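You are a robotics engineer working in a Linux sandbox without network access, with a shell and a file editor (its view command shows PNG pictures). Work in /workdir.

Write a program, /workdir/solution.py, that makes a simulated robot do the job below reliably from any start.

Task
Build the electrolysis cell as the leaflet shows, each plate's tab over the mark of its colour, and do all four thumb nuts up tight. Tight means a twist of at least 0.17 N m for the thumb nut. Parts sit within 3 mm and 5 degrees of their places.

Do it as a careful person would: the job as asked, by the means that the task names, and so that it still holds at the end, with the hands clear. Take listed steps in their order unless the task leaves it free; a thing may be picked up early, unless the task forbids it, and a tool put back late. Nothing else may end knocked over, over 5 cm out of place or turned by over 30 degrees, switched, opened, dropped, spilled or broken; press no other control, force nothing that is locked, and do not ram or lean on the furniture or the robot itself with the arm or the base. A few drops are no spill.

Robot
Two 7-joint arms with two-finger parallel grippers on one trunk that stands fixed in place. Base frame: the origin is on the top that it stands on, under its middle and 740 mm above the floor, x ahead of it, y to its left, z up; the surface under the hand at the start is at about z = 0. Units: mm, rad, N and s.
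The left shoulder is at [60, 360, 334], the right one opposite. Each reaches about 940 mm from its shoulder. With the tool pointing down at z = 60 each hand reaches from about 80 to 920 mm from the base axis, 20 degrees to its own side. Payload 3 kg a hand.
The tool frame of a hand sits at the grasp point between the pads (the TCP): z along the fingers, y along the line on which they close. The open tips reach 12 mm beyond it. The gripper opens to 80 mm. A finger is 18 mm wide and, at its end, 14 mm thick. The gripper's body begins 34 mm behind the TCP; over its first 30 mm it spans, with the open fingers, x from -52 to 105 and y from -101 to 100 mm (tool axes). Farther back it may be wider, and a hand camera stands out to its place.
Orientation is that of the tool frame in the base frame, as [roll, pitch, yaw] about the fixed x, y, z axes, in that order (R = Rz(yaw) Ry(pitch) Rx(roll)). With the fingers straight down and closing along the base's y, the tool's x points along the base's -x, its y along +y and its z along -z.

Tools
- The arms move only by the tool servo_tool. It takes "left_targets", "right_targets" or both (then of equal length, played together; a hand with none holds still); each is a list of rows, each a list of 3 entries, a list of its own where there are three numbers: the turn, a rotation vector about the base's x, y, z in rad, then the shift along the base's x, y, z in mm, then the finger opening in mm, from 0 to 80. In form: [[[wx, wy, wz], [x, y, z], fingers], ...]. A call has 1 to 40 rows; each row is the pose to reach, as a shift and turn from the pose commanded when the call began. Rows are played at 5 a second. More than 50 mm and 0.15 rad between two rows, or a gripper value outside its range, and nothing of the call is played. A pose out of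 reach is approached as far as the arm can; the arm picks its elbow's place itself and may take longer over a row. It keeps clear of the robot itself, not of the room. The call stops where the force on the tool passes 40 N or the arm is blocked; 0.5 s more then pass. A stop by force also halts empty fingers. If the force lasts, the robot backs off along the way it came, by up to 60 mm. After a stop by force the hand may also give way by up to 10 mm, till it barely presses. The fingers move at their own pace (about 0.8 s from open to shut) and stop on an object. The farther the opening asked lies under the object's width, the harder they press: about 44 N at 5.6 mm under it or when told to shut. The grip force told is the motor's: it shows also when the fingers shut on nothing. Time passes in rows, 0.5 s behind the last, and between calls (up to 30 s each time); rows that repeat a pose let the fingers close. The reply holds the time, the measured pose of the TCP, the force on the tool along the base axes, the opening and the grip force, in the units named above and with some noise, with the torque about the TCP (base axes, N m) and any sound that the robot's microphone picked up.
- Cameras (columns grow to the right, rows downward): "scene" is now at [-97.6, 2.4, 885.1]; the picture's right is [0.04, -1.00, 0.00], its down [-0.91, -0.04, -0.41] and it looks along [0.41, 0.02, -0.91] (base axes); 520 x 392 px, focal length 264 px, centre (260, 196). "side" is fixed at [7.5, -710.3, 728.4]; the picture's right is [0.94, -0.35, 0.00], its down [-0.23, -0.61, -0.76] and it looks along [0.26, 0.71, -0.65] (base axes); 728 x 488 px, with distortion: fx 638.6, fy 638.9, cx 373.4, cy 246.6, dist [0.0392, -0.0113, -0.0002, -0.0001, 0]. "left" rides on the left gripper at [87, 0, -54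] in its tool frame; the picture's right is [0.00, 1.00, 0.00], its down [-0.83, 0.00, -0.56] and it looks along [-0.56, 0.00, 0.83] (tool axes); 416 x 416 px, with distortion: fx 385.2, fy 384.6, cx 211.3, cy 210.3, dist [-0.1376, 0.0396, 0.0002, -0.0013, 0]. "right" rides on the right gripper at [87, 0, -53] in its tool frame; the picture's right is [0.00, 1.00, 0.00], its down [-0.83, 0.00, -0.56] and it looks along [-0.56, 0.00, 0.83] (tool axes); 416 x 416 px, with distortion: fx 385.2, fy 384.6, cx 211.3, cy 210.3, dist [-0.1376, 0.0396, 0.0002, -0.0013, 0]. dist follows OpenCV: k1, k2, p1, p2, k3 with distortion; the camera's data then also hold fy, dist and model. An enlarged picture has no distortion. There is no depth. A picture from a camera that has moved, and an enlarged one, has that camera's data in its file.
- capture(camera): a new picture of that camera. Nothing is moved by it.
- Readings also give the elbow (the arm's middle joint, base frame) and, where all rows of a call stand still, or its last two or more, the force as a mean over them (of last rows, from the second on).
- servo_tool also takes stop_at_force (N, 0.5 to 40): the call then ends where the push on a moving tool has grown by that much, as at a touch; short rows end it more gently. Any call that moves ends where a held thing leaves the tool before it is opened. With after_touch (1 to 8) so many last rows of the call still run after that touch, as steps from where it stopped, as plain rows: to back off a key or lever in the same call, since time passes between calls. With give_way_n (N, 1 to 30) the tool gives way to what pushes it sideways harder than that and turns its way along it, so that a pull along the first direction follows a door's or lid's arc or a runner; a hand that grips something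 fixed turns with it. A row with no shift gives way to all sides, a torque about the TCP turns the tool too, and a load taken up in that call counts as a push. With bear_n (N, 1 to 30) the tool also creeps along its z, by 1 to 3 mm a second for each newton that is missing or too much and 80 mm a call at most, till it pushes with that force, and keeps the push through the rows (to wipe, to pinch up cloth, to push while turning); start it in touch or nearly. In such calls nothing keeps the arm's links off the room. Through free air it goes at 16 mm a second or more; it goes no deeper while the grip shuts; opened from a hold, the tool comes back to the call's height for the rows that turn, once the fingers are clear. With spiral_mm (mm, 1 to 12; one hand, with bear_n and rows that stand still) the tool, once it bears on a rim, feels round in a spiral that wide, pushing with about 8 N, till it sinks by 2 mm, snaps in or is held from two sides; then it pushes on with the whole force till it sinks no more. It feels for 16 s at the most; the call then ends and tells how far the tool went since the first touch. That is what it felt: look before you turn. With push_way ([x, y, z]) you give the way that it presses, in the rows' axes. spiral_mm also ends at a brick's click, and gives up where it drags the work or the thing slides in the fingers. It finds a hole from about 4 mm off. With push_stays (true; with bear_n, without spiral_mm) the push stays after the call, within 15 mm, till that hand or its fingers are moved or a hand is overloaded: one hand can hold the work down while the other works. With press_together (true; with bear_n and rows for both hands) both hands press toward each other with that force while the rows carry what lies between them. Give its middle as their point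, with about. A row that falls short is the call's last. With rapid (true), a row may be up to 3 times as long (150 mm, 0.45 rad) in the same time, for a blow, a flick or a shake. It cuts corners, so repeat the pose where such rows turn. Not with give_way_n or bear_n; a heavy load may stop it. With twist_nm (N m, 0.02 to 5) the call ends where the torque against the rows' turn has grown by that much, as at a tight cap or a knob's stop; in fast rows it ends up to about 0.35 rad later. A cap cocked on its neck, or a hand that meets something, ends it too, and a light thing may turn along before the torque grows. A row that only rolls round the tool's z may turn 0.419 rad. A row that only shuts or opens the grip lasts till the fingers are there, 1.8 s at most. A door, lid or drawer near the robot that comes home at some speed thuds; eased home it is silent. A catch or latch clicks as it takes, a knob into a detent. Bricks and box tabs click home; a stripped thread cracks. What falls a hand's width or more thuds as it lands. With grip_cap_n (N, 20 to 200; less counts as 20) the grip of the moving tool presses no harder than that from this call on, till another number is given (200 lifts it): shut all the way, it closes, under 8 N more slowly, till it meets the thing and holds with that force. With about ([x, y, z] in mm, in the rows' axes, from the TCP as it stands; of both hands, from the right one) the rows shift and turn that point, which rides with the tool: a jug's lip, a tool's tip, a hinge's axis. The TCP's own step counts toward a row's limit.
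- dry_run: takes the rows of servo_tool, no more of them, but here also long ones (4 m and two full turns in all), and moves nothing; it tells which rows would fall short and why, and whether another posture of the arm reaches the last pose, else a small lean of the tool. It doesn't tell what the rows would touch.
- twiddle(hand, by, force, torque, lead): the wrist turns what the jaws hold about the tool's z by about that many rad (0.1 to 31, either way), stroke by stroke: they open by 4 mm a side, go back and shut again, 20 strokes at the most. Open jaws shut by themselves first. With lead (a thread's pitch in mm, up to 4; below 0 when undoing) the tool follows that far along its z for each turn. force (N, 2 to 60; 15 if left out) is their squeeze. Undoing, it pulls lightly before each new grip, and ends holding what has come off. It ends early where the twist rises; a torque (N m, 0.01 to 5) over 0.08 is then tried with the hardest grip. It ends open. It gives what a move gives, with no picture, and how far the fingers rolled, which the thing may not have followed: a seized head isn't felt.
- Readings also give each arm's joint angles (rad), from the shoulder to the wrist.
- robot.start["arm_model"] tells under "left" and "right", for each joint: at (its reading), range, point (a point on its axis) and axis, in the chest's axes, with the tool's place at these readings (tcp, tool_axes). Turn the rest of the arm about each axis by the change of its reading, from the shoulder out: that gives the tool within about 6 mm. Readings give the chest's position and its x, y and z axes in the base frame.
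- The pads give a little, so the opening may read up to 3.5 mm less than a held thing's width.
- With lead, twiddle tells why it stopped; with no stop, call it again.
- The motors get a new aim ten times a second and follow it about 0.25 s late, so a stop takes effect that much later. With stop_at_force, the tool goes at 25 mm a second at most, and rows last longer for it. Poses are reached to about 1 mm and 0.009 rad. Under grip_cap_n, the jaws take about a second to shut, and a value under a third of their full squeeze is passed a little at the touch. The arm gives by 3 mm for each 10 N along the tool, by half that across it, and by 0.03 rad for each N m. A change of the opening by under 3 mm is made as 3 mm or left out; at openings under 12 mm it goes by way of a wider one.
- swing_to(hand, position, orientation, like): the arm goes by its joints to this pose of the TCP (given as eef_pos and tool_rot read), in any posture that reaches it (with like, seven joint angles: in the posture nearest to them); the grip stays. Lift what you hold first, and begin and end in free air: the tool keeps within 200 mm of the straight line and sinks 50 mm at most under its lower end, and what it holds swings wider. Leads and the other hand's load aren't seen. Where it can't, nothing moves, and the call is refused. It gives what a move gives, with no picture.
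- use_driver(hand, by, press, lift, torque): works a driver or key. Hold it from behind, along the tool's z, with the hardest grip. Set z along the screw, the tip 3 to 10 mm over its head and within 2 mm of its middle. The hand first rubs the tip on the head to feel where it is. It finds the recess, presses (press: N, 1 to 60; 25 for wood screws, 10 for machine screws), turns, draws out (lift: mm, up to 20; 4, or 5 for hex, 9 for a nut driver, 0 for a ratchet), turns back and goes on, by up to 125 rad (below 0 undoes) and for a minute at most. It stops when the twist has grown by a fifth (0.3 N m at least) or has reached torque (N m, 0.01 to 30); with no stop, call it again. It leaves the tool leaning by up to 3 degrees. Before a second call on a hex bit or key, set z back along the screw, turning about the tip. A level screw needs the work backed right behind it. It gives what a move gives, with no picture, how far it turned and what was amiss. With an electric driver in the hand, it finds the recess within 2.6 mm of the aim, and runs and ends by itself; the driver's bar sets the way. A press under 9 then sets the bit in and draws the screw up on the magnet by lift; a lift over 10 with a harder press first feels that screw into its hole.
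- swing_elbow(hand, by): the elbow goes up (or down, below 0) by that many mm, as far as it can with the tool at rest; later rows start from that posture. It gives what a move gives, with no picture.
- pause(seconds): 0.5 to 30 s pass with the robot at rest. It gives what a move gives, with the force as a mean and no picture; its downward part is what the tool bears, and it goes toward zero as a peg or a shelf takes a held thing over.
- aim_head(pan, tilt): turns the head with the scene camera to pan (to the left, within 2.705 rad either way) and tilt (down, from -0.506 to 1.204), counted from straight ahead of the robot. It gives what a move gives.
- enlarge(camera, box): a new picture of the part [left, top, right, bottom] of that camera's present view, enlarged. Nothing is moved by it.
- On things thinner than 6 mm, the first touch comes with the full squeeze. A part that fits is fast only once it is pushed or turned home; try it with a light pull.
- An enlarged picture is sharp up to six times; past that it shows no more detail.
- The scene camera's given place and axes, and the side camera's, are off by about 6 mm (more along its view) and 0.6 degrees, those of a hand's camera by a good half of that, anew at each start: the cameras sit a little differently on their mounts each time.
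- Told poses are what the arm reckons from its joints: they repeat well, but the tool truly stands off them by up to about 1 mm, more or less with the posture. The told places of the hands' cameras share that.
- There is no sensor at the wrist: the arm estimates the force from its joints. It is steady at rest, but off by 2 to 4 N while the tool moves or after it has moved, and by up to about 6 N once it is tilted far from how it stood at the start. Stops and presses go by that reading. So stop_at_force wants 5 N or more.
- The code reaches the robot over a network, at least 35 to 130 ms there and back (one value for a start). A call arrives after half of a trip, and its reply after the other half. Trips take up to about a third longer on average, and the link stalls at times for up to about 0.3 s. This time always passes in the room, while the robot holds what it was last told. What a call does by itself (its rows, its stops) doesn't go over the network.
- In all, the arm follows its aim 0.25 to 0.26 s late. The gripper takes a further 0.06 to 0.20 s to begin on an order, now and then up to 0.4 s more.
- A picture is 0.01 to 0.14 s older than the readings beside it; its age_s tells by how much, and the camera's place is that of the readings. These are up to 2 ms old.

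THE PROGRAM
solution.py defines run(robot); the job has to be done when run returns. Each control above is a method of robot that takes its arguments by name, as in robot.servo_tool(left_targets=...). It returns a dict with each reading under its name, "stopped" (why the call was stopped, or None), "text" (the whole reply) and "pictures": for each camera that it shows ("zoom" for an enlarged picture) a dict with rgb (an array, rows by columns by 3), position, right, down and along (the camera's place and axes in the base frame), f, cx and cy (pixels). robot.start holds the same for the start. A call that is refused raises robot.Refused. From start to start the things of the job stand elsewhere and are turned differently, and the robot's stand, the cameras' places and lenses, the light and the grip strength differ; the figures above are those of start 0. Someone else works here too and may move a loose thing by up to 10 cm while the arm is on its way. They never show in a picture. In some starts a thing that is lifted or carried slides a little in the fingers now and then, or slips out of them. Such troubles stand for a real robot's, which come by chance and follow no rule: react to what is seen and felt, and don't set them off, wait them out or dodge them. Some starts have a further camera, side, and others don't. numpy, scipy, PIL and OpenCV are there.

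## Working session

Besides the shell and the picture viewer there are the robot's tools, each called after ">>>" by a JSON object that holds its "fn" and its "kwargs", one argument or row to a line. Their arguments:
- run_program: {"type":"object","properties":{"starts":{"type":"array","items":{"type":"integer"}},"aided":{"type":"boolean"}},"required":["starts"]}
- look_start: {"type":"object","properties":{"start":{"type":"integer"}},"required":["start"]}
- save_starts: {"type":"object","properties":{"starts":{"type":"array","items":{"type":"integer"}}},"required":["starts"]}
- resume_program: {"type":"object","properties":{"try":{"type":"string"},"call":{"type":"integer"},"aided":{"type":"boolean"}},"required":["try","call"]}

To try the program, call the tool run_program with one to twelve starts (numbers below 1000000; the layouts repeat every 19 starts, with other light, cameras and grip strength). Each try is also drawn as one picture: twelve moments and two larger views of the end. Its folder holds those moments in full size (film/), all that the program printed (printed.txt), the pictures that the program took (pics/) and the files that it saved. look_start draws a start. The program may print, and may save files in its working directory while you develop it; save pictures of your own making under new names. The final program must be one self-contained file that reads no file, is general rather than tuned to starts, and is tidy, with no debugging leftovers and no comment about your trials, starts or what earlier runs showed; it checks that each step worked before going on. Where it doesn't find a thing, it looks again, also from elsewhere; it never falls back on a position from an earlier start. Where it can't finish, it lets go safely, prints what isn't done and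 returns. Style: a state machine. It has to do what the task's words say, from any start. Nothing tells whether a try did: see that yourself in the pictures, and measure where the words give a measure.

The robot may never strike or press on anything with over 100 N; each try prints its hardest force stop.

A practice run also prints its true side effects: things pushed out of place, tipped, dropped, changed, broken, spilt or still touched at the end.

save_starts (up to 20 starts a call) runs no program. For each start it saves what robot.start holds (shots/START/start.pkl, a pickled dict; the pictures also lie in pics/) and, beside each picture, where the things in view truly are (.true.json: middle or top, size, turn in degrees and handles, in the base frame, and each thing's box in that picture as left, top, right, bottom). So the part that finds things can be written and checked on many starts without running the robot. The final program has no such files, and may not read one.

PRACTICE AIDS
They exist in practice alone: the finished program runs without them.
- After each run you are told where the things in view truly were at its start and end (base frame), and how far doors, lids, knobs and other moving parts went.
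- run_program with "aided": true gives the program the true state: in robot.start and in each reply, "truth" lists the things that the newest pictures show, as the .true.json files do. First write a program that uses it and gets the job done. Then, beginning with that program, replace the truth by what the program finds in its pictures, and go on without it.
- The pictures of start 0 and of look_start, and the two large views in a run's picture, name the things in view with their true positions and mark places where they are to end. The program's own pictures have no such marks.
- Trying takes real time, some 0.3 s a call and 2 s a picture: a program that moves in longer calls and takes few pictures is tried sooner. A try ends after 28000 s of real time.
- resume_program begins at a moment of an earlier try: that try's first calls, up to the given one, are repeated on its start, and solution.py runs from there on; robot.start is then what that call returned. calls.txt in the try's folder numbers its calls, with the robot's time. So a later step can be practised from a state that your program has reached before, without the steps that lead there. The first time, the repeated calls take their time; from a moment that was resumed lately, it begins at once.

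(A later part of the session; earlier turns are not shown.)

>>> {"fn": "run_program", "kwargs": {
  "starts": [304,301,57,312,313,314,315,316,317,318,94,43],
  "aided": true
}}

```text
start 304: the program ran to its end; ended at 2162 s after 1780 calls; force stops 4, the hardest at 40 N; side effects: none; picture: runs/065_start304/film.png
truly, at the start (base frame, mm): cell base middle [238.0, 20.0, 40.0], turned 27.0 degrees; cell gasket middle [261.0, 337.0, 20.0], turned -95.0 degrees; anode plate middle [373.0, 211.0, 20.0], turned -86.0 degrees; membrane frame middle [345.0, 342.0, 20.0], turned -100.0 degrees; cathode plate middle [274.0, 203.0, 20.0], turned -99.0 degrees; cell gasket middle [459.0, 220.0, 14.0], turned -96.0 degrees; top cell block middle [141.0, -165.0, 9.0], turned 157.0 degrees; clamp bar middle [423.0, -236.0, 17.0], turned -85.0 degrees; clamp bar middle [388.0, -291.0, 18.0], turned -89.0 degrees; thumb nut middle [289.0, -126.0, 8.0], turned -18.0 degrees; thumb nut middle [592.0, -280.0, 8.0], turned 4.0 degrees; thumb nut middle [468.0, -192.0, 12.0], turned 135.0 degrees; thumb nut middle [415.0, -329.0, 12.0], turned 168.0 degrees; leaflet middle [634.0, -1.0, 133.0], turned -89.0 degrees
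truly, at the end (base frame, mm): cell base middle [238.0, 18.0, 40.0], turned 26.0 degrees; cell gasket middle [238.0, 18.0, 31.0], turned -153.0 degrees; anode plate middle [228.0, 12.0, 34.0], turned 26.0 degrees; membrane frame middle [238.0, 17.0, 37.0], turned -154.0 degrees; cathode plate middle [249.0, 23.0, 41.0], turned 26.0 degrees; cell gasket middle [239.0, 17.0, 44.0], turned -154.0 degrees; top cell block middle [239.0, 18.0, 54.0], turned -154.0 degrees; clamp bar middle [261.0, 30.0, 67.0], turned 26.0 degrees; clamp bar middle [215.0, 6.0, 67.0], turned -154.0 degrees; thumb nut middle [244.0, 65.0, 79.0], turned -152.0 degrees; thumb nut middle [197.0, 42.0, 79.0], turned -55.0 degrees; thumb nut middle [279.0, -7.0, 79.0], turned 154.0 degrees; thumb nut middle [233.0, -30.0, 79.0], turned -167.0 degrees
FORCE STOP 283.5 ['<module>', 'run', 'run', 'drag', 'play', 'drive'] [460.1, 220.0, 30.3] [461.0, 222.2, 30.1] [-0.2, 1.8, 1.7] 0.4 {'bear_n': 8.0, 'push_way': [0.0, 0.0, -1.0], 'stop_at_force': 22.0} stopped in row 9 (left hand): the force 
FORCE STOP 318.4 ['<module>', 'run', 'run', 'drag', 'play', 'drive'] [459.5, 219.5, 30.4] [462.9, 223.8, 30.3] [0.5, 2.1, 2.4] 0.0 {'bear_n': 8.0, 'push_way': [0.0, 0.0, -1.0], 'stop_at_force': 22.0} stopped in row 9 (left hand): the force 
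GRIP: the part slipped out of the fingers
FORCE STOP 578.8 ['<module>', 'run', 'run', 'drag', 'play', 'drive'] [478.8, 218.2, 30.7] [480.4, 218.0, 30.6] [0.2, 1.4, 1.6] 0.0 {'bear_n': 8.0, 'push_way': [0.0, 0.0, -1.0], 'stop_at_force': 22.0} stopped in row 8 (left hand): the force 
FORCE STOP 875.5 ['run', 'run', 'thread', 'slide', 'play', 'drive'] [232.6, -27.6, 97.2] [232.0, -28.0, 92.9] [0.3, -0.3, 2.6] 22.6 {'stop_at_force': 5.0} stopped in row 5 (right hand): the force
The cell is built and its four nuts are tight.
job ended at 1984.3
visits 29 gains 0:200 1:199 2:219 3:219 0:179 1:179 2:179 3:178 0:45 1:34 2:27 3:39 0:18 1:0 2:0 3:14 0:0 1:0 2:0 3:1 0:0 1:0 2:0 3:1 0:0 1:0 2:0 3:1 0:0
PROBE nut 0 right grip 30.9 mean 0.41 N m [0.38, 0.45, 0.4, 0.45, 0.36] yielded 0 deg in all
PROBE nut 1 right grip 31.1 mean 0.41 N m [0.42, 0.4, 0.35, 0.44, 0.44] yielded -1 deg in all
PROBE nut 2 right grip 31.1 mean 0.38 N m [0.39, 0.39, 0.38, 0.28, 0.46] yielded 0 deg in all
PROBE nut 3 right grip 31.3 mean 0.40 N m [0.49, 0.37, 0.38, 0.44, 0.32] yielded 2 deg in all

start 301: the program ran to its end; ended at 1704 s after 1414 calls; force stops 0; side effects: none; picture: runs/065_start301/film.png
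truly, at the start (base frame, mm): cell base middle [269.0, 108.0, 40.0], turned 150.0 degrees; cell gasket middle [334.0, 441.0, 18.0], turned -75.0 degrees; anode plate middle [369.0, 309.0, 20.0], turned -97.0 degrees; membrane frame middle [437.0, 451.0, 6.0], turned -90.0 degrees; cathode plate middle [265.0, 293.0, 20.0], turned -90.0 degrees; cell gasket middle [457.0, 290.0, 20.0], turned -88.0 degrees; top cell block middle [154.0, -63.0, 9.0], turned -30.0 degrees; clamp bar middle [407.0, -80.0, 8.0], turned -101.0 degrees; clamp bar middle [408.0, -166.0, 18.0], turned -82.0 degrees; thumb nut middle [408.0, 90.0, 8.0], turned -43.0 degrees; thumb nut middle [457.0, 100.0, 8.0], turned 153.0 degrees; thumb nut middle [287.0, -17.0, 8.0], turned 7.0 degrees; thumb nut middle [185.0, -214.0, 8.0], turned 118.0 degrees; leaflet middle [631.0, 75.0, 133.0], turned -89.0 degrees
truly, at the end (base frame, mm): cell base middle [269.0, 107.0, 40.0], turned 150.0 degrees; cell gasket middle [270.0, 107.0, 31.0], turned 151.0 degrees; anode plate middle [280.0, 100.0, 34.0], turned 151.0 degrees; membrane frame middle [270.0, 106.0, 37.0], turned 151.0 degrees; cathode plate middle [259.0, 113.0, 41.0], turned 151.0 degrees; cell gasket middle [269.0, 107.0, 44.0], turned -29.0 degrees; top cell block middle [270.0, 107.0, 54.0], turned -29.0 degrees; clamp bar middle [247.0, 119.0, 67.0], turned -30.0 degrees; clamp bar middle [292.0, 95.0, 67.0], turned -30.0 degrees; thumb nut middle [266.0, 154.0, 79.0], turned -12.0 degrees; thumb nut middle [312.0, 129.0, 79.0], turned -139.0 degrees; thumb nut middle [227.0, 85.0, 79.0], turned 170.0 degrees; thumb nut middle [272.0, 59.0, 79.0], turned 62.0 degrees
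The cell is built and its four nuts are tight.
job ended at 1513.7
visits 16 gains 0:219 1:199 2:204 3:200 0:177 1:179 2:202 3:189 0:50 1:25 2:82 3:73 0:11 1:0 2:0 3:8
PROBE nut 0 right grip 40.3 mean 0.49 N m [0.56, 0.39, 0.45, 0.39, 0.68] yielded 0 deg in all
PROBE nut 1 right grip 39.7 mean 0.42 N m [0.34, 0.3, 0.55, 0.43, 0.48] yielded 0 deg in all
PROBE nut 2 right grip 40.0 mean 0.34 N m [0.41, 0.24, 0.53, 0.26, 0.28] yielded 2 deg in all
PROBE nut 3 right grip 40.1 mean 0.49 N m [0.48, 0.56, 0.52, 0.52, 0.34] yielded 2 deg in all

start 57: the program ran to its end; ended at 2123 s after 1787 calls; force stops 1, the hardest at 40 N; side effects: none; picture: runs/065_start57/film.png
truly, at the start (base frame, mm): cell base middle [238.0, 20.0, 40.0], turned 27.0 degrees; cell gasket middle [261.0, 337.0, 20.0], turned -95.0 degrees; anode plate middle [373.0, 211.0, 20.0], turned -86.0 degrees; membrane frame middle [345.0, 342.0, 20.0], turned -100.0 degrees; cathode plate middle [274.0, 203.0, 20.0], turned -99.0 degrees; cell gasket middle [460.0, 220.0, 14.0], turned -97.0 degrees; top cell block middle [141.0, -165.0, 9.0], turned 157.0 degrees; clamp bar middle [423.0, -237.0, 17.0], turned -85.0 degrees; clamp bar middle [388.0, -292.0, 18.0], turned -89.0 degrees; thumb nut middle [289.0, -126.0, 8.0], turned -18.0 degrees; thumb nut middle [592.0, -280.0, 8.0], turned 4.0 degrees; thumb nut middle [468.0, -192.0, 12.0], turned 135.0 degrees; thumb nut middle [414.0, -330.0, 12.0], turned 168.0 degrees; leaflet middle [634.0, -1.0, 133.0], turned -89.0 degrees
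truly, at the end (base frame, mm): cell base middle [234.0, 16.0, 40.0], turned 28.0 degrees; cell gasket middle [234.0, 17.0, 31.0], turned -152.0 degrees; anode plate middle [224.0, 11.0, 34.0], turned 28.0 degrees; membrane frame middle [235.0, 16.0, 37.0], turned -152.0 degrees; cathode plate middle [245.0, 22.0, 41.0], turned 28.0 degrees; cell gasket middle [235.0, 17.0, 44.0], turned -152.0 degrees; top cell block middle [234.0, 16.0, 54.0], turned -152.0 degrees; clamp bar middle [212.0, 5.0, 67.0], turned -152.0 degrees; clamp bar middle [256.0, 29.0, 67.0], turned -152.0 degrees; thumb nut middle [238.0, 64.0, 79.0], turned 132.0 degrees; thumb nut middle [192.0, 39.0, 79.0], turned -34.0 degrees; thumb nut middle [276.0, -7.0, 79.0], turned 112.0 degrees; thumb nut middle [230.0, -31.0, 79.0], turned 176.0 degrees
FORCE STOP 319.9 ['<module>', 'run', 'run', 'drag', 'play', 'drive'] [459.3, 220.1, 30.2] [460.0, 221.0, 30.4] [-2.5, 0.4, 1.8] 0.0 {'bear_n': 8.0, 'push_way': [0.0, 0.0, -1.0], 'stop_at_force': 22.0} stopped in row 8 (left hand): the force 
The cell is built and its four nuts are tight.
job ended at 1924.3
visits 32 gains 0:199 1:198 2:208 3:200 0:179 1:179 2:188 3:178 0:59 1:47 2:68 3:54 0:26 1:5 2:0 3:16 0:10 1:0 2:1 3:8 0:0 1:0 2:0 3:1 0:0 1:0 2:0 3:1 0:0 1:0 2:0 3:1
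PROBE nut 0 right grip 21.0 mean 0.25 N m [0.28, 0.1, 0.26, 0.36, 0.22] yielded 0 deg in all
PROBE nut 1 right grip 20.9 mean 0.31 N m [0.2, 0.4, 0.32, 0.24, 0.4] yielded 0 deg in all
PROBE nut 2 right grip 21.0 mean 0.24 N m [0.18, 0.05, 0.28, 0.38, 0.3] yielded 1 deg in all
PROBE nut 3 right grip 21.3 mean 0.22 N m [0.24, 0.22, 0.13, 0.2, 0.32] yielded 1 deg in all

start 312: the program ran to its end; ended at 1948 s after 1681 calls; force stops 0; side effects: none; picture: runs/065_start312/film.png
truly, at the start (base frame, mm): cell base middle [194.0, -54.0, 40.0], turned 101.0 degrees; cell gasket middle [278.0, 352.0, 20.0], turned -95.0 degrees; anode plate middle [360.0, 207.0, 20.0], turned -90.0 degrees; membrane frame middle [383.0, 336.0, 19.0], turned -110.0 degrees; cathode plate middle [277.0, 220.0, 20.0], turned -82.0 degrees; cell gasket middle [452.0, 214.0, 18.0], turned -76.0 degrees; top cell block middle [380.0, -37.0, 9.0], turned 73.0 degrees; clamp bar middle [417.0, -175.0, 8.0], turned -105.0 degrees; clamp bar middle [414.0, -310.0, 18.0], turned -68.0 degrees; thumb nut middle [587.0, -328.0, 8.0], turned -136.0 degrees; thumb nut middle [269.0, -350.0, 8.0], turned -109.0 degrees; thumb nut middle [193.0, -292.0, 8.0], turned 55.0 degrees; thumb nut middle [259.0, -204.0, 8.0], turned -140.0 degrees; leaflet middle [625.0, 76.0, 133.0], turned -91.0 degrees
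truly, at the end (base frame, mm): cell base middle [194.0, -51.0, 40.0], turned 101.0 degrees; cell gasket middle [194.0, -51.0, 31.0], turned -78.0 degrees; anode plate middle [196.0, -63.0, 34.0], turned 102.0 degrees; membrane frame middle [194.0, -52.0, 37.0], turned -78.0 degrees; cathode plate middle [192.0, -40.0, 41.0], turned 102.0 degrees; cell gasket middle [194.0, -52.0, 44.0], turned -78.0 degrees; top cell block middle [194.0, -52.0, 54.0], turned 102.0 degrees; clamp bar middle [188.0, -27.0, 67.0], turned -79.0 degrees; clamp bar middle [199.0, -76.0, 67.0], turned 101.0 degrees; thumb nut middle [238.0, -69.0, 79.0], turned -101.0 degrees; thumb nut middle [228.0, -18.0, 79.0], turned -150.0 degrees; thumb nut middle [160.0, -85.0, 79.0], turned 1.0 degrees; thumb nut middle [149.0, -34.0, 79.0], turned 116.0 degrees
The cell is built and its four nuts are tight.
job ended at 1779.0
visits 31 gains 0:197 1:206 2:203 3:219 0:180 1:178 2:180 3:177 0:53 1:29 2:69 3:26 0:28 1:0 2:4 3:30 0:0 1:0 2:0 3:4 0:0 1:0 2:0 3:0 0:0 1:0 2:1 3:0 0:0 1:0 2:0
PROBE nut 0 left grip 26.2 mean 0.30 N m [0.19, 0.36, 0.26, 0.32, 0.4] yielded 0 deg in all
PROBE nut 1 left grip 25.8 mean 0.38 N m [0.3, 0.52, 0.38, 0.32, 0.4] yielded 0 deg in all
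PROBE nut 2 left grip 26.8 mean 0.32 N m [0.28, 0.4, 0.3, 0.38, 0.24] yielded 1 deg in all
PROBE nut 3 left grip 26.2 mean 0.31 N m [0.4, 0.22, 0.28, 0.44, 0.21] yielded 2 deg in all

start 313: the program ran to its end; ended at 1692 s after 1438 calls; force stops 0; side effects: none; picture: runs/065_start313/film.png
truly, at the start (base frame, mm): cell base middle [159.0, 124.0, 40.0], turned -175.0 degrees; cell gasket middle [261.0, 452.0, 20.0], turned -94.0 degrees; anode plate middle [368.0, 321.0, 20.0], turned -95.0 degrees; membrane frame middle [438.0, 457.0, 6.0], turned -89.0 degrees; cathode plate middle [279.0, 305.0, 20.0], turned -93.0 degrees; cell gasket middle [455.0, 295.0, 20.0], turned -90.0 degrees; top cell block middle [125.0, -162.0, 9.0], turned -31.0 degrees; clamp bar middle [405.0, -97.0, 18.0], turned -100.0 degrees; clamp bar middle [407.0, -201.0, 18.0], turned -97.0 degrees; thumb nut middle [254.0, -89.0, 8.0], turned -172.0 degrees; thumb nut middle [448.0, 127.0, 8.0], turned 137.0 degrees; thumb nut middle [533.0, -223.0, 8.0], turned 172.0 degrees; thumb nut middle [464.0, -149.0, 12.0], turned -2.0 degrees; leaflet middle [606.0, 138.0, 133.0], turned -88.0 degrees
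truly, at the end (base frame, mm): cell base middle [160.0, 122.0, 40.0], turned -175.0 degrees; cell gasket middle [160.0, 122.0, 31.0], turned -174.0 degrees; anode plate middle [172.0, 124.0, 34.0], turned -175.0 degrees; membrane frame middle [160.0, 123.0, 37.0], turned 5.0 degrees; cathode plate middle [148.0, 121.0, 41.0], turned -174.0 degrees; cell gasket middle [160.0, 122.0, 44.0], turned 6.0 degrees; top cell block middle [160.0, 122.0, 54.0], turned -174.0 degrees; clamp bar middle [186.0, 124.0, 67.0], turned 5.0 degrees; clamp bar middle [134.0, 119.0, 67.0], turned 5.0 degrees; thumb nut middle [182.0, 164.0, 79.0], turned -110.0 degrees; thumb nut middle [130.0, 160.0, 79.0], turned 177.0 degrees; thumb nut middle [189.0, 85.0, 79.0], turned 167.0 degrees; thumb nut middle [138.0, 80.0, 79.0], turned -19.0 degrees
The cell is built and its four nuts are tight.
job ended at 1500.4
visits 16 gains 0:200 1:207 2:207 3:207 0:197 1:189 2:189 3:194 0:55 1:15 2:86 3:67 0:0 1:0 2:0 3:1
PROBE nut 0 right grip 44.2 mean 0.57 N m [0.62, 0.62, 0.44, 0.64, 0.54] yielded 0 deg in all
PROBE nut 1 right grip 44.2 mean 0.59 N m [0.51, 0.63, 0.62, 0.65, 0.55] yielded 0 deg in all
PROBE nut 2 right grip 44.0 mean 0.60 N m [0.5, 0.84, 0.56, 0.6, 0.52] yielded 2 deg in all
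PROBE nut 3 right grip 44.5 mean 0.54 N m [0.49, 0.62, 0.5, 0.5, 0.6] yielded 1 deg in all

start 314: the program ran to its end; ended at 2104 s after 1725 calls; force stops 0; side effects: none; picture: runs/065_start314/film.png
truly, at the start (base frame, mm): cell base middle [200.0, 37.0, 40.0], turned 8.0 degrees; cell gasket middle [267.0, 345.0, 20.0], turned -98.0 degrees; anode plate middle [366.0, 207.0, 20.0], turned -74.0 degrees; membrane frame middle [366.0, 343.0, 20.0], turned -99.0 degrees; cathode plate middle [265.0, 193.0, 20.0], turned -90.0 degrees; cell gasket middle [468.0, 192.0, 20.0], turned -88.0 degrees; top cell block middle [161.0, -217.0, 9.0], turned -27.0 degrees; clamp bar middle [399.0, -192.0, 18.0], turned -85.0 degrees; clamp bar middle [433.0, -236.0, 15.0], turned -93.0 degrees; thumb nut middle [468.0, -26.0, 8.0], turned 45.0 degrees; thumb nut middle [356.0, -384.0, 8.0], turned 20.0 degrees; thumb nut middle [320.0, 29.0, 8.0], turned 148.0 degrees; thumb nut middle [411.0, 2.0, 8.0], turned -5.0 degrees; leaflet middle [629.0, 0.0, 133.0], turned -90.0 degrees
truly, at the end (base frame, mm): cell base middle [191.0, 28.0, 40.0], turned 4.0 degrees; cell gasket middle [191.0, 28.0, 31.0], turned -175.0 degrees; anode plate middle [179.0, 27.0, 34.0], turned 4.0 degrees; membrane frame middle [191.0, 28.0, 37.0], turned -175.0 degrees; cathode plate middle [203.0, 29.0, 41.0], turned 4.0 degrees; cell gasket middle [190.0, 28.0, 44.0], turned 5.0 degrees; top cell block middle [191.0, 28.0, 54.0], turned 5.0 degrees; clamp bar middle [165.0, 26.0, 67.0], turned 4.0 degrees; clamp bar middle [216.0, 30.0, 67.0], turned 4.0 degrees; thumb nut middle [168.0, -14.0, 79.0], turned 100.0 degrees; thumb nut middle [162.0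, 66.0, 79.0], turned 83.0 degrees; thumb nut middle [220.0, -10.0, 79.0], turned 1.0 degrees; thumb nut middle [214.0, 70.0, 79.0], turned -50.0 degrees
The cell is built and its four nuts are tight.
job ended at 1905.8
visits 32 gains 0:199 1:206 2:218 3:202 0:184 1:202 2:180 3:199 0:11 1:6 2:24 3:59 0:31 1:0 2:0 3:19 0:0 1:0 2:0 3:4 0:1 1:0 2:0 3:1 0:0 1:0 2:0 3:1 0:0 1:0 2:0 3:0
PROBE nut 0 right grip 31.7 mean 0.49 N m [0.48, 0.36, 0.54, 0.52, 0.54] yielded 0 deg in all
PROBE nut 1 right grip 31.7 mean 0.46 N m [0.48, 0.38, 0.39, 0.55, 0.47] yielded 0 deg in all
PROBE nut 2 right grip 31.7 mean 0.46 N m [0.49, 0.44, 0.59, 0.43, 0.38] yielded 0 deg in all
PROBE nut 3 right grip 31.6 mean 0.45 N m [0.51, 0.35, 0.49, 0.48, 0.44] yielded 2 deg in all

start 315: the program ran to its end; ended at 1974 s after 1528 calls; force stops 0; side effects: none; picture: runs/065_start315/film.png
truly, at the start (base frame, mm): cell base middle [276.0, -14.0, 40.0], turned -88.0 degrees; cell gasket middle [290.0, 354.0, 18.0], turned -88.0 degrees; anode plate middle [376.0, 199.0, 20.0], turned -90.0 degrees; membrane frame middle [438.0, 354.0, 6.0], turned -91.0 degrees; cathode plate middle [264.0, 201.0, 20.0], turned -89.0 degrees; cell gasket middle [453.0, 222.0, 14.0], turned -90.0 degrees; top cell block middle [96.0, -219.0, 9.0], turned -98.0 degrees; clamp bar middle [416.0, -172.0, 8.0], turned -100.0 degrees; clamp bar middle [407.0, -306.0, 18.0], turned -90.0 degrees; thumb nut middle [587.0, -276.0, 8.0], turned -46.0 degrees; thumb nut middle [187.0, -129.0, 8.0], turned 23.0 degrees; thumb nut middle [331.0, -406.0, 8.0], turned 27.0 degrees; thumb nut middle [391.0, 40.0, 8.0], turned -141.0 degrees; leaflet middle [619.0, -26.0, 133.0], turned -86.0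 degrees
truly, at the end (base frame, mm): cell base middle [275.0, -17.0, 40.0], turned -88.0 degrees; cell gasket middle [275.0, -17.0, 31.0], turned -88.0 degrees; anode plate middle [275.0, -5.0, 34.0], turned -88.0 degrees; membrane frame middle [275.0, -17.0, 37.0], turned -88.0 degrees; cathode plate middle [276.0, -29.0, 41.0], turned -88.0 degrees; cell gasket middle [275.0, -17.0, 44.0], turned -88.0 degrees; top cell block middle [275.0, -17.0, 54.0], turned -88.0 degrees; clamp bar middle [276.0, -42.0, 67.0], turned -88.0 degrees; clamp bar middle [273.0, 9.0, 67.0], turned -88.0 degrees; thumb nut middle [314.0, 10.0, 79.0], turned -115.0 degrees; thumb nut middle [234.0, 7.0, 79.0], turned 143.0 degrees; thumb nut middle [236.0, -44.0, 79.0], turned -2.0 degrees; thumb nut middle [316.0, -42.0, 79.0], turned 25.0 degrees
SET_DOWN: the part slipped out of the fingers
The cell is built and its four nuts are tight.
job ended at 1775.3
visits 16 gains 0:200 1:189 2:199 3:219 0:193 1:189 2:207 3:178 0:73 1:15 2:84 3:84 0:1 1:0 2:1 3:5
PROBE nut 0 left grip 41.1 mean 0.49 N m [0.5, 0.29, 0.64, 0.56, 0.45] yielded 0 deg in all
PROBE nut 1 left grip 41.1 mean 0.57 N m [0.62, 0.44, 0.62, 0.65, 0.51] yielded 0 deg in all
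PROBE nut 2 left grip 40.9 mean 0.47 N m [0.48, 0.6, 0.36, 0.4, 0.53] yielded 1 deg in all
PROBE nut 3 left grip 40.4 mean 0.48 N m [0.5, 0.5, 0.48, 0.52, 0.38] yielded 2 deg in all

start 316: the program ran to its end; ended at 1895 s after 1577 calls; force stops 0; side effects: none; picture: runs/065_start316/film.png
truly, at the start (base frame, mm): cell base middle [306.0, 14.0, 40.0], turned -91.0 degrees; cell gasket middle [264.0, 343.0, 20.0], turned -100.0 degrees; anode plate middle [375.0, 215.0, 20.0], turned -89.0 degrees; membrane frame middle [373.0, 341.0, 20.0], turned -87.0 degrees; cathode plate middle [260.0, 209.0, 20.0], turned -94.0 degrees; cell gasket middle [457.0, 196.0, 20.0], turned -84.0 degrees; top cell block middle [150.0, 94.0, 9.0], turned 103.0 degrees; clamp bar middle [390.0, -255.0, 18.0], turned -89.0 degrees; clamp bar middle [421.0, -305.0, 17.0], turned -99.0 degrees; thumb nut middle [422.0, -46.0, 8.0], turned -172.0 degrees; thumb nut middle [139.0, -169.0, 8.0], turned 92.0 degrees; thumb nut middle [491.0, -254.0, 12.0], turned -151.0 degrees; thumb nut middle [533.0, -349.0, 8.0], turned 80.0 degrees; leaflet middle [629.0, 0.0, 133.0], turned -90.0 degrees
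truly, at the end (base frame, mm): cell base middle [305.0, 13.0, 40.0], turned -91.0 degrees; cell gasket middle [305.0, 12.0, 31.0], turned -90.0 degrees; anode plate middle [306.0, 24.0, 34.0], turned -91.0 degrees; membrane frame middle [306.0, 13.0, 37.0], turned -91.0 degrees; cathode plate middle [306.0, 0.0, 41.0], turned -91.0 degrees; cell gasket middle [306.0, 13.0, 44.0], turned -90.0 degrees; top cell block middle [306.0, 13.0, 54.0], turned 89.0 degrees; clamp bar middle [306.0, 39.0, 67.0], turned -90.0 degrees; clamp bar middle [305.0, -12.0, 67.0], turned -91.0 degrees; thumb nut middle [345.0, -14.0, 79.0], turned -175.0 degrees; thumb nut middle [346.0, 38.0, 79.0], turned 44.0 degrees; thumb nut middle [266.0, 39.0, 79.0], turned -87.0 degrees; thumb nut middle [265.0, -13.0, 79.0], turned 138.0 degrees
The cell is built and its four nuts are tight.
job ended at 1695.9
visits 28 gains 0:218 1:205 2:210 3:206 0:178 1:197 2:187 3:179 0:25 1:22 2:17 3:35 0:22 1:4 2:0 3:17 0:9 1:0 2:0 3:3 0:4 1:0 2:0 3:7 0:1 1:0 2:0 3:0
PROBE nut 0 left grip 24.2 mean 0.29 N m [0.13, 0.36, 0.23, 0.4, 0.34] yielded 0 deg in all
PROBE nut 1 left grip 24.2 mean 0.27 N m [0.2, 0.36, 0.34, 0.17, 0.29] yielded 0 deg in all
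PROBE nut 2 left grip 24.2 mean 0.26 N m [0.43, 0.17, 0.24, 0.21, 0.27] yielded 1 deg in all
PROBE nut 3 left grip 23.4 mean 0.26 N m [0.28, 0.36, 0.32, 0.14, 0.22] yielded 4 deg in all

start 317: the program ran to its end; ended at 2018 s after 1682 calls; force stops 0; side effects: none; picture: runs/065_start317/film.png
truly, at the start (base frame, mm): cell base middle [195.0, -36.0, 40.0], turned -122.0 degrees; cell gasket middle [277.0, 350.0, 20.0], turned -90.0 degrees; anode plate middle [366.0, 208.0, 20.0], turned -81.0 degrees; membrane frame middle [385.0, 353.0, 18.0], turned -87.0 degrees; cathode plate middle [261.0, 221.0, 20.0], turned -96.0 degrees; cell gasket middle [452.0, 187.0, 20.0], turned -96.0 degrees; top cell block middle [500.0, -453.0, 9.0], turned 1.0 degrees; clamp bar middle [398.0, -177.0, 8.0], turned -90.0 degrees; clamp bar middle [409.0, -304.0, 18.0], turned -94.0 degrees; thumb nut middle [393.0, -109.0, 8.0], turned 112.0 degrees; thumb nut middle [462.0, -67.0, 8.0], turned -139.0 degrees; thumb nut middle [484.0, -197.0, 12.0], turned 46.0 degrees; thumb nut middle [106.0, -201.0, 8.0], turned 52.0 degrees; leaflet middle [619.0, 6.0, 133.0], turned -92.0 degrees
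truly, at the end (base frame, mm): cell base middle [195.0, -35.0, 40.0], turned -121.0 degrees; cell gasket middle [195.0, -35.0, 31.0], turned -121.0 degrees; anode plate middle [201.0, -25.0, 34.0], turned -121.0 degrees; membrane frame middle [195.0, -36.0, 37.0], turned -121.0 degrees; cathode plate middle [189.0, -46.0, 41.0], turned -121.0 degrees; cell gasket middle [196.0, -35.0, 44.0], turned -121.0 degrees; top cell block middle [195.0, -35.0, 54.0], turned 59.0 degrees; clamp bar middle [183.0, -57.0, 67.0], turned 59.0 degrees; clamp bar middle [208.0, -13.0, 67.0], turned -121.0 degrees; thumb nut middle [216.0, -78.0, 79.0], turned 9.0 degrees; thumb nut middle [174.0, 8.0, 79.0], turned -94.0 degrees; thumb nut middle [147.0, -37.0, 79.0], turned 30.0 degrees; thumb nut middle [243.0, -34.0, 79.0], turned 12.0 degrees
The cell is built and its four nuts are tight.
job ended at 1822.9
visits 32 gains 0:203 1:206 2:206 3:207 0:179 1:146 2:206 3:190 0:54 1:42 2:61 3:39 0:16 1:16 2:0 3:23 0:0 1:0 2:1 3:0 0:0 1:0 2:0 3:1 0:0 1:0 2:0 3:0 0:0 1:0 2:0 3:3
PROBE nut 0 left grip 26.9 mean 0.43 N m [0.44, 0.42, 0.52, 0.4, 0.4] yielded 0 deg in all
PROBE nut 1 left grip 26.8 mean 0.43 N m [0.41, 0.39, 0.37, 0.52, 0.46] yielded 0 deg in all
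PROBE nut 2 left grip 26.9 mean 0.36 N m [0.42, 0.32, 0.35, 0.34, 0.36] yielded 1 deg in all
PROBE nut 3 left grip 27.0 mean 0.34 N m [0.32, 0.37, 0.33, 0.34, 0.34] yielded 1 deg in all

start 318: the program ran to its end; ended at 2972 s after 1909 calls; force stops 1, the hardest at 40 N; side effects: none; picture: runs/065_start318/film.png
truly, at the start (base frame, mm): cell base middle [422.0, 13.0, 40.0], turned -164.0 degrees; cell gasket middle [286.0, 392.0, 19.0], turned -81.0 degrees; anode plate middle [346.0, 248.0, 20.0], turned -95.0 degrees; membrane frame middle [427.0, 403.0, 6.0], turned -82.0 degrees; cathode plate middle [265.0, 243.0, 20.0], turned -90.0 degrees; cell gasket middle [428.0, 283.0, 14.0], turned -93.0 degrees; top cell block middle [236.0, 28.0, 9.0], turned 53.0 degrees; clamp bar middle [420.0, -141.0, 17.0], turned -85.0 degrees; clamp bar middle [402.0, -255.0, 18.0], turned -99.0 degrees; thumb nut middle [472.0, -360.0, 8.0], turned -19.0 degrees; thumb nut middle [184.0, -158.0, 8.0], turned -148.0 degrees; thumb nut middle [267.0, -94.0, 8.0], turned -171.0 degrees; thumb nut middle [629.0, -259.0, 8.0], turned 95.0 degrees; leaflet middle [629.0, 50.0, 133.0], turned -90.0 degrees
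truly, at the end (base frame, mm): cell base middle [421.0, 15.0, 40.0], turned -165.0 degrees; cell gasket middle [420.0, 15.0, 31.0], turned -164.0 degrees; anode plate middle [433.0, 18.0, 34.0], turned -164.0 degrees; membrane frame middle [421.0, 15.0, 37.0], turned -164.0 degrees; cathode plate middle [409.0, 12.0, 41.0], turned -164.0 degrees; cell gasket middle [421.0, 15.0, 44.0], turned 16.0 degrees; top cell block middle [421.0, 15.0, 54.0], turned 16.0 degrees; clamp bar middle [396.0, 8.0, 67.0], turned 15.0 degrees; clamp bar middle [446.0, 22.0, 67.0], turned -165.0 degrees; thumb nut middle [385.0, 47.0, 79.0], turned -22.0 degrees; thumb nut middle [435.0, 61.0, 79.0], turned -69.0 degrees; thumb nut middle [406.0, -30.0, 79.0], turned 161.0 degrees; thumb nut middle [456.0, -16.0, 79.0], turned 38.0 degrees
CARRY: the part slipped out of the fingers
APPROACH: no plan for taking the clamp bar holds
CARRY: the part slipped out of the fingers
FORCE STOP 1218.8 ['<module>', 'run', 'run', 'drag', 'play', 'drive'] [426.4, -75.1, 28.6] [426.9, -115.5, 16.8] [0.0, 0.7, 2.2] 0.0 {'bear_n': 8.0, 'push_way': [0.0, 0.0, -1.0], 'stop_at_force': 22.0} stopped in row 20 (left hand): the force
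APPROACH: no plan for taking the clamp bar holds
The cell is built and its four nuts are tight.
job ended at 2792.3
visits 31 gains 0:209 1:207 2:207 3:200 0:188 1:189 2:190 3:201 0:14 1:11 2:52 3:32 0:18 1:4 2:0 3:13 0:23 1:0 2:1 3:16 0:0 1:1 2:0 3:1 0:0 1:0 2:0 3:1 0:0 1:0 2:1
PROBE nut 0 left grip 24.9 mean 0.33 N m [0.34, 0.38, 0.33, 0.35, 0.27] yielded 0 deg in all
PROBE nut 1 left grip 25.1 mean 0.38 N m [0.34, 0.34, 0.37, 0.44, 0.42] yielded 0 deg in all
PROBE nut 2 left grip 24.9 mean 0.32 N m [0.36, 0.26, 0.27, 0.34, 0.36] yielded 1 deg in all
PROBE nut 3 left grip 25.0 mean 0.30 N m [0.34, 0.3, 0.19, 0.25, 0.44] yielded 2 deg in all

start 94: the program ran to its end; ended at 2202 s after 1734 calls; force stops 0; side effects: none; picture: runs/065_start94/film.png
truly, at the start (base frame, mm): cell base middle [166.0, 77.0, 40.0], turned -105.0 degrees; cell gasket middle [213.0, 453.0, 20.0], turned -90.0 degrees; anode plate middle [311.0, 314.0, 20.0], turned -110.0 degrees; membrane frame middle [298.0, 443.0, 20.0], turned -85.0 degrees; cathode plate middle [207.0, 309.0, 20.0], turned -94.0 degrees; cell gasket middle [402.0, 324.0, 14.0], turned -91.0 degrees; top cell block middle [200.0, -163.0, 9.0], turned 127.0 degrees; clamp bar middle [340.0, -95.0, 18.0], turned -89.0 degrees; clamp bar middle [356.0, -154.0, 18.0], turned -96.0 degrees; thumb nut middle [427.0, 63.0, 8.0], turned -38.0 degrees; thumb nut middle [340.0, -236.0, 12.0], turned 55.0 degrees; thumb nut middle [280.0, 69.0, 8.0], turned 165.0 degrees; thumb nut middle [298.0, -6.0, 8.0], turned -131.0 degrees; leaflet middle [579.0, 100.0, 133.0], turned -90.0 degrees
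truly, at the end (base frame, mm): cell base middle [165.0, 74.0, 40.0], turned -106.0 degrees; cell gasket middle [165.0, 75.0, 31.0], turned -106.0 degrees; anode plate middle [168.0, 85.0, 34.0], turned -106.0 degrees; membrane frame middle [166.0, 75.0, 37.0], turned 74.0 degrees; cathode plate middle [162.0, 63.0, 41.0], turned -106.0 degrees; cell gasket middle [165.0, 75.0, 44.0], turned -106.0 degrees; top cell block middle [166.0, 75.0, 54.0], turned 74.0 degrees; clamp bar middle [159.0, 49.0, 67.0], turned -106.0 degrees; clamp bar middle [171.0, 99.0, 67.0], turned -106.0 degrees; thumb nut middle [134.0, 110.0, 79.0], turned 38.0 degrees; thumb nut middle [120.0, 60.0, 79.0], turned 159.0 degrees; thumb nut middle [211.0, 88.0, 79.0], turned 26.0 degrees; thumb nut middle [197.0, 38.0, 79.0], turned -102.0 degrees
The cell is built and its four nuts are tight.
job ended at 2003.8
visits 28 gains 0:199 1:215 2:218 3:200 0:180 1:156 2:179 3:179 0:29 1:23 2:24 3:28 0:18 1:21 2:1 3:26 0:7 1:5 2:0 3:8 0:4 1:0 2:0 3:0 0:1 1:0 2:0 3:1
PROBE nut 0 right grip 22.2 mean 0.28 N m [0.25, 0.28, 0.26, 0.36, 0.28] yielded 2 deg in all
PROBE nut 1 right grip 22.4 mean 0.35 N m [0.42, 0.4, 0.29, 0.3, 0.36] yielded 0 deg in all
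PROBE nut 2 right grip 21.8 mean 0.24 N m [0.31, 0.18, 0.29, 0.24, 0.2] yielded 0 deg in all
PROBE nut 3 right grip 22.5 mean 0.30 N m [0.24, 0.32, 0.34, 0.27, 0.32] yielded 5 deg in all

start 43: the program ran to its end; ended at 2241 s after 1808 calls; force stops 0; side effects: none; picture: runs/065_start43/film.png
truly, at the start (base frame, mm): cell base middle [215.0, 36.0, 40.0], turned -164.0 degrees; cell gasket middle [213.0, 399.0, 20.0], turned -88.0 degrees; anode plate middle [330.0, 257.0, 20.0], turned -94.0 degrees; membrane frame middle [321.0, 400.0, 20.0], turned -77.0 degrees; cathode plate middle [229.0, 274.0, 20.0], turned -93.0 degrees; cell gasket middle [405.0, 245.0, 20.0], turned -90.0 degrees; top cell block middle [200.0, -217.0, 9.0], turned -124.0 degrees; clamp bar middle [355.0, -196.0, 18.0], turned -91.0 degrees; clamp bar middle [340.0, -239.0, 18.0], turned -96.0 degrees; thumb nut middle [344.0, -283.0, 12.0], turned 85.0 degrees; thumb nut middle [65.0, -63.0, 8.0], turned 10.0 degrees; thumb nut middle [358.0, -82.0, 9.0], turned 29.0 degrees; thumb nut middle [510.0, -231.0, 8.0], turned 152.0 degrees; leaflet middle [558.0, 43.0, 133.0], turned -88.0 degrees
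truly, at the end (base frame, mm): cell base middle [215.0, 34.0, 40.0], turned -164.0 degrees; cell gasket middle [215.0, 34.0, 31.0], turned 16.0 degrees; anode plate middle [227.0, 37.0, 34.0], turned -164.0 degrees; membrane frame middle [215.0, 34.0, 37.0], turned -164.0 degrees; cathode plate middle [203.0, 30.0, 41.0], turned -164.0 degrees; cell gasket middle [215.0, 34.0, 44.0], turned 16.0 degrees; top cell block middle [215.0, 34.0, 54.0], turned -164.0 degrees; clamp bar middle [190.0, 27.0, 67.0], turned -164.0 degrees; clamp bar middle [239.0, 41.0, 67.0], turned -164.0 degrees; thumb nut middle [201.0, -12.0, 79.0], turned 125.0 degrees; thumb nut middle [251.0, 3.0, 79.0], turned 81.0 degrees; thumb nut middle [229.0, 80.0, 79.0], turned 21.0 degrees; thumb nut middle [179.0, 65.0, 79.0], turned 155.0 degrees
truly, parts that move: teal kit box lid flap turns from 90 (shut) to 0 (open) degrees: 0 at the start, 0 to 0 on the way, 0 at the end; teal kit box lid turns from 90 (shut) to 0 (open) degrees: 0 at the start, 0 to 0 on the way, 0 at the end
GRIP: the part slipped out of the fingers
The cell is built and its four nuts are tight.
job ended at 2032.7
visits 31 gains 0:206 1:208 2:208 3:207 0:202 1:153 2:189 3:189 0:25 1:36 2:53 3:23 0:21 1:15 2:4 3:18 0:0 1:0 2:1 3:0 0:0 1:0 2:0 3:1 0:0 1:0 2:0 3:1 0:0 1:0 2:0
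PROBE nut 0 right grip 21.7 mean 0.30 N m [0.29, 0.22, 0.38, 0.26, 0.36] yielded 0 deg in all
PROBE nut 1 right grip 22.0 mean 0.27 N m [0.24, 0.32, 0.25, 0.4, 0.12] yielded 0 deg in all
PROBE nut 2 right grip 22.4 mean 0.27 N m [0.2, 0.18, 0.35, 0.3, 0.3] yielded 1 deg in all
PROBE nut 3 right grip 21.5 mean 0.27 N m [0.25, 0.27, 0.32, 0.23, 0.27] yielded 2 deg in all
```

```bash
cd /workdir && cp final_candidate_2.py solution.py && md5sum solution.py final_candidate_2.py && wc -l solution.py && python3 -m py_compile solution.py && echo compiled && grep -nE "truth|open\(|imread|imwrite|np\.load|pickle|\.save\(|probe|DEBUG|start [0-9]+" solution.py | head -30; ls
```

```text
2c9150ccea6ae603a2408ea57ca44201  solution.py
2c9150ccea6ae603a2408ea57ca44201  final_candidate_2.py
2537 solution.py
compiled
__pycache__
dev
dev_bak1
dev_bak10
dev_bak11
dev_bak2
dev_bak3
dev_bak4
dev_bak5
dev_bak6
dev_bak7
dev_bak8
dev_bak9
final_candidate_1.py
final_candidate_2.py
pics
runs
shots
solution.py
start0
v
```

```bash
cd /workdir && ls runs | tail -30; for d in $(ls -d runs/064* 2>/dev/null); do echo "== $d"; ls $d | head -8; [ -f $d/solution.py ] && md5sum $d/solution.py; done 2>/dev/null | head -60; find runs -name 'solution*.py' -path '*064*' | xargs -r md5sum | head -14
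```

```text
063_start74
063_start75
063_start77
063_start86
063_start91
063_start94
064_start300
064_start301
064_start302
064_start303
064_start304
064_start305
064_start306
064_start307
064_start308
064_start309
064_start310
064_start311
065_start301
065_start304
065_start312
065_start313
065_start314
065_start315
065_start316
065_start317
065_start318
065_start43
065_start57
065_start94
== runs/064_start300
calls.txt
film
film.png
pics
printed.txt
solution.py
2c9150ccea6ae603a2408ea57ca44201  runs/064_start300/solution.py
== runs/064_start301
calls.txt
film
film.png
pics
printed.txt
solution.py
2c9150ccea6ae603a2408ea57ca44201  runs/064_start301/solution.py
== runs/064_start302
calls.txt
film
film.png
pics
printed.txt
solution.py
2c9150ccea6ae603a2408ea57ca44201  runs/064_start302/solution.py
== runs/064_start303
calls.txt
film
film.png
pics
printed.txt
solution.py
2c9150ccea6ae603a2408ea57ca44201  runs/064_start303/solution.py
== runs/064_start304
calls.txt
film
film.png
pics
printed.txt
solution.py
2c9150ccea6ae603a2408ea57ca44201  runs/064_start304/solution.py
== runs/064_start305
calls.txt
film
film.png
pics
printed.txt
solution.py
2c9150ccea6ae603a2408ea57ca44201  runs/064_start305/solution.py
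== runs/064_start306
calls.txt
film
film.png
pics
printed.txt
solution.py
2c9150ccea6ae603a2408ea57ca44201  runs/064_start306/solution.py
== runs/064_start307
calls.txt
film
film.png
2c9150ccea6ae603a2408ea57ca44201  runs/064_start302/solution.py
2c9150ccea6ae603a2408ea57ca44201  runs/064_start311/solution.py
2c9150ccea6ae603a2408ea57ca44201  runs/064_start306/solution.py
2c9150ccea6ae603a2408ea57ca44201  runs/064_start304/solution.py
2c9150ccea6ae603a2408ea57ca44201  runs/064_start309/solution.py
2c9150ccea6ae603a2408ea57ca44201  runs/064_start301/solution.py
2c9150ccea6ae603a2408ea57ca44201  runs/064_start308/solution.py
2c9150ccea6ae603a2408ea57ca44201  runs/064_start303/solution.py
2c9150ccea6ae603a2408ea57ca44201  runs/064_start310/solution.py
2c9150ccea6ae603a2408ea57ca44201  runs/064_start307/solution.py
2c9150ccea6ae603a2408ea57ca44201  runs/064_start300/solution.py
2c9150ccea6ae603a2408ea57ca44201  runs/064_start305/solution.py
```

```bash
cd /workdir && sed -n 1,30p solution.py && echo ... && tail -45 solution.py
```

```text
"""Builds the electrolysis cell: five sheets, the top block, two clamp bars and four thumb nuts.

The head camera finds things roughly. The hand cameras, calibrated on the cell's coloured marks,
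fit edge models of the parts before each grip, in the grip, and after each part is put on.
Lengths are in mm, angles in rad; a pose is a 4 x 4 matrix in the base frame.
"""
import copy
import heapq
import itertools
import math
from dataclasses import dataclass, field, replace
from enum import Enum, auto

import cv2
import numpy as np
from scipy.spatial.transform import Rotation

HANDS = ("left", "right")
OTHER = {"left": "right", "right": "left"}


class Trouble(Exception):
    """A step did not work out; the state machine decides what to try next."""


class Refusal(Trouble):
    """The robot refused a call and did not move."""


class HeldBack(Trouble):
...
        elif self.held is not None:
            self.let_go(self.held_pose())
            self.checks = int(self.over_seat(self.part.pose, 15))
            if not self.checks:
                self.world.forget(self.part)
        for hand in HANDS:
            if arms.squeezing(hand) and not self.holding():
                arms.fingers(hand, arms.width(hand) + RELEASE)
            arms.rise(hand)
        return self.onward()

    def put_down_here(self):
        """Lowers the held part until it touches something, and lets it go there."""
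        tool = self.arms.tool(self.hand)
        self.arms.slide(self.hand, moved(tool, tool[2, 3] * DOWNWARD), step=10, stop_at_force=TOUCH)
        self.let_go(None)

    def give_up(self):
        """Puts down what is held and leaves the step undone, and with it those that build on it."""
        if self.holding():
            try:
                self.lay_down()
            except Trouble:
                self.put_down_here()
        if not self.todo or self.step.shape is not NUT:
            return State.FINISH
        self.skipped.append(self.todo.pop(0))
        self.held, self.checks, self.troubles = None, 0, 0
        return State.RECOVER

    def abandon(self):
        """Ends the job where even giving up has failed."""
        if self.holding():
            self.put_down_here()
        for hand in HANDS:
            self.arms.rise(hand)
        return State.DONE

    def finish(self):
        self.arms.park()
        return State.DONE


def run(robot):
    Job(robot).run()
```

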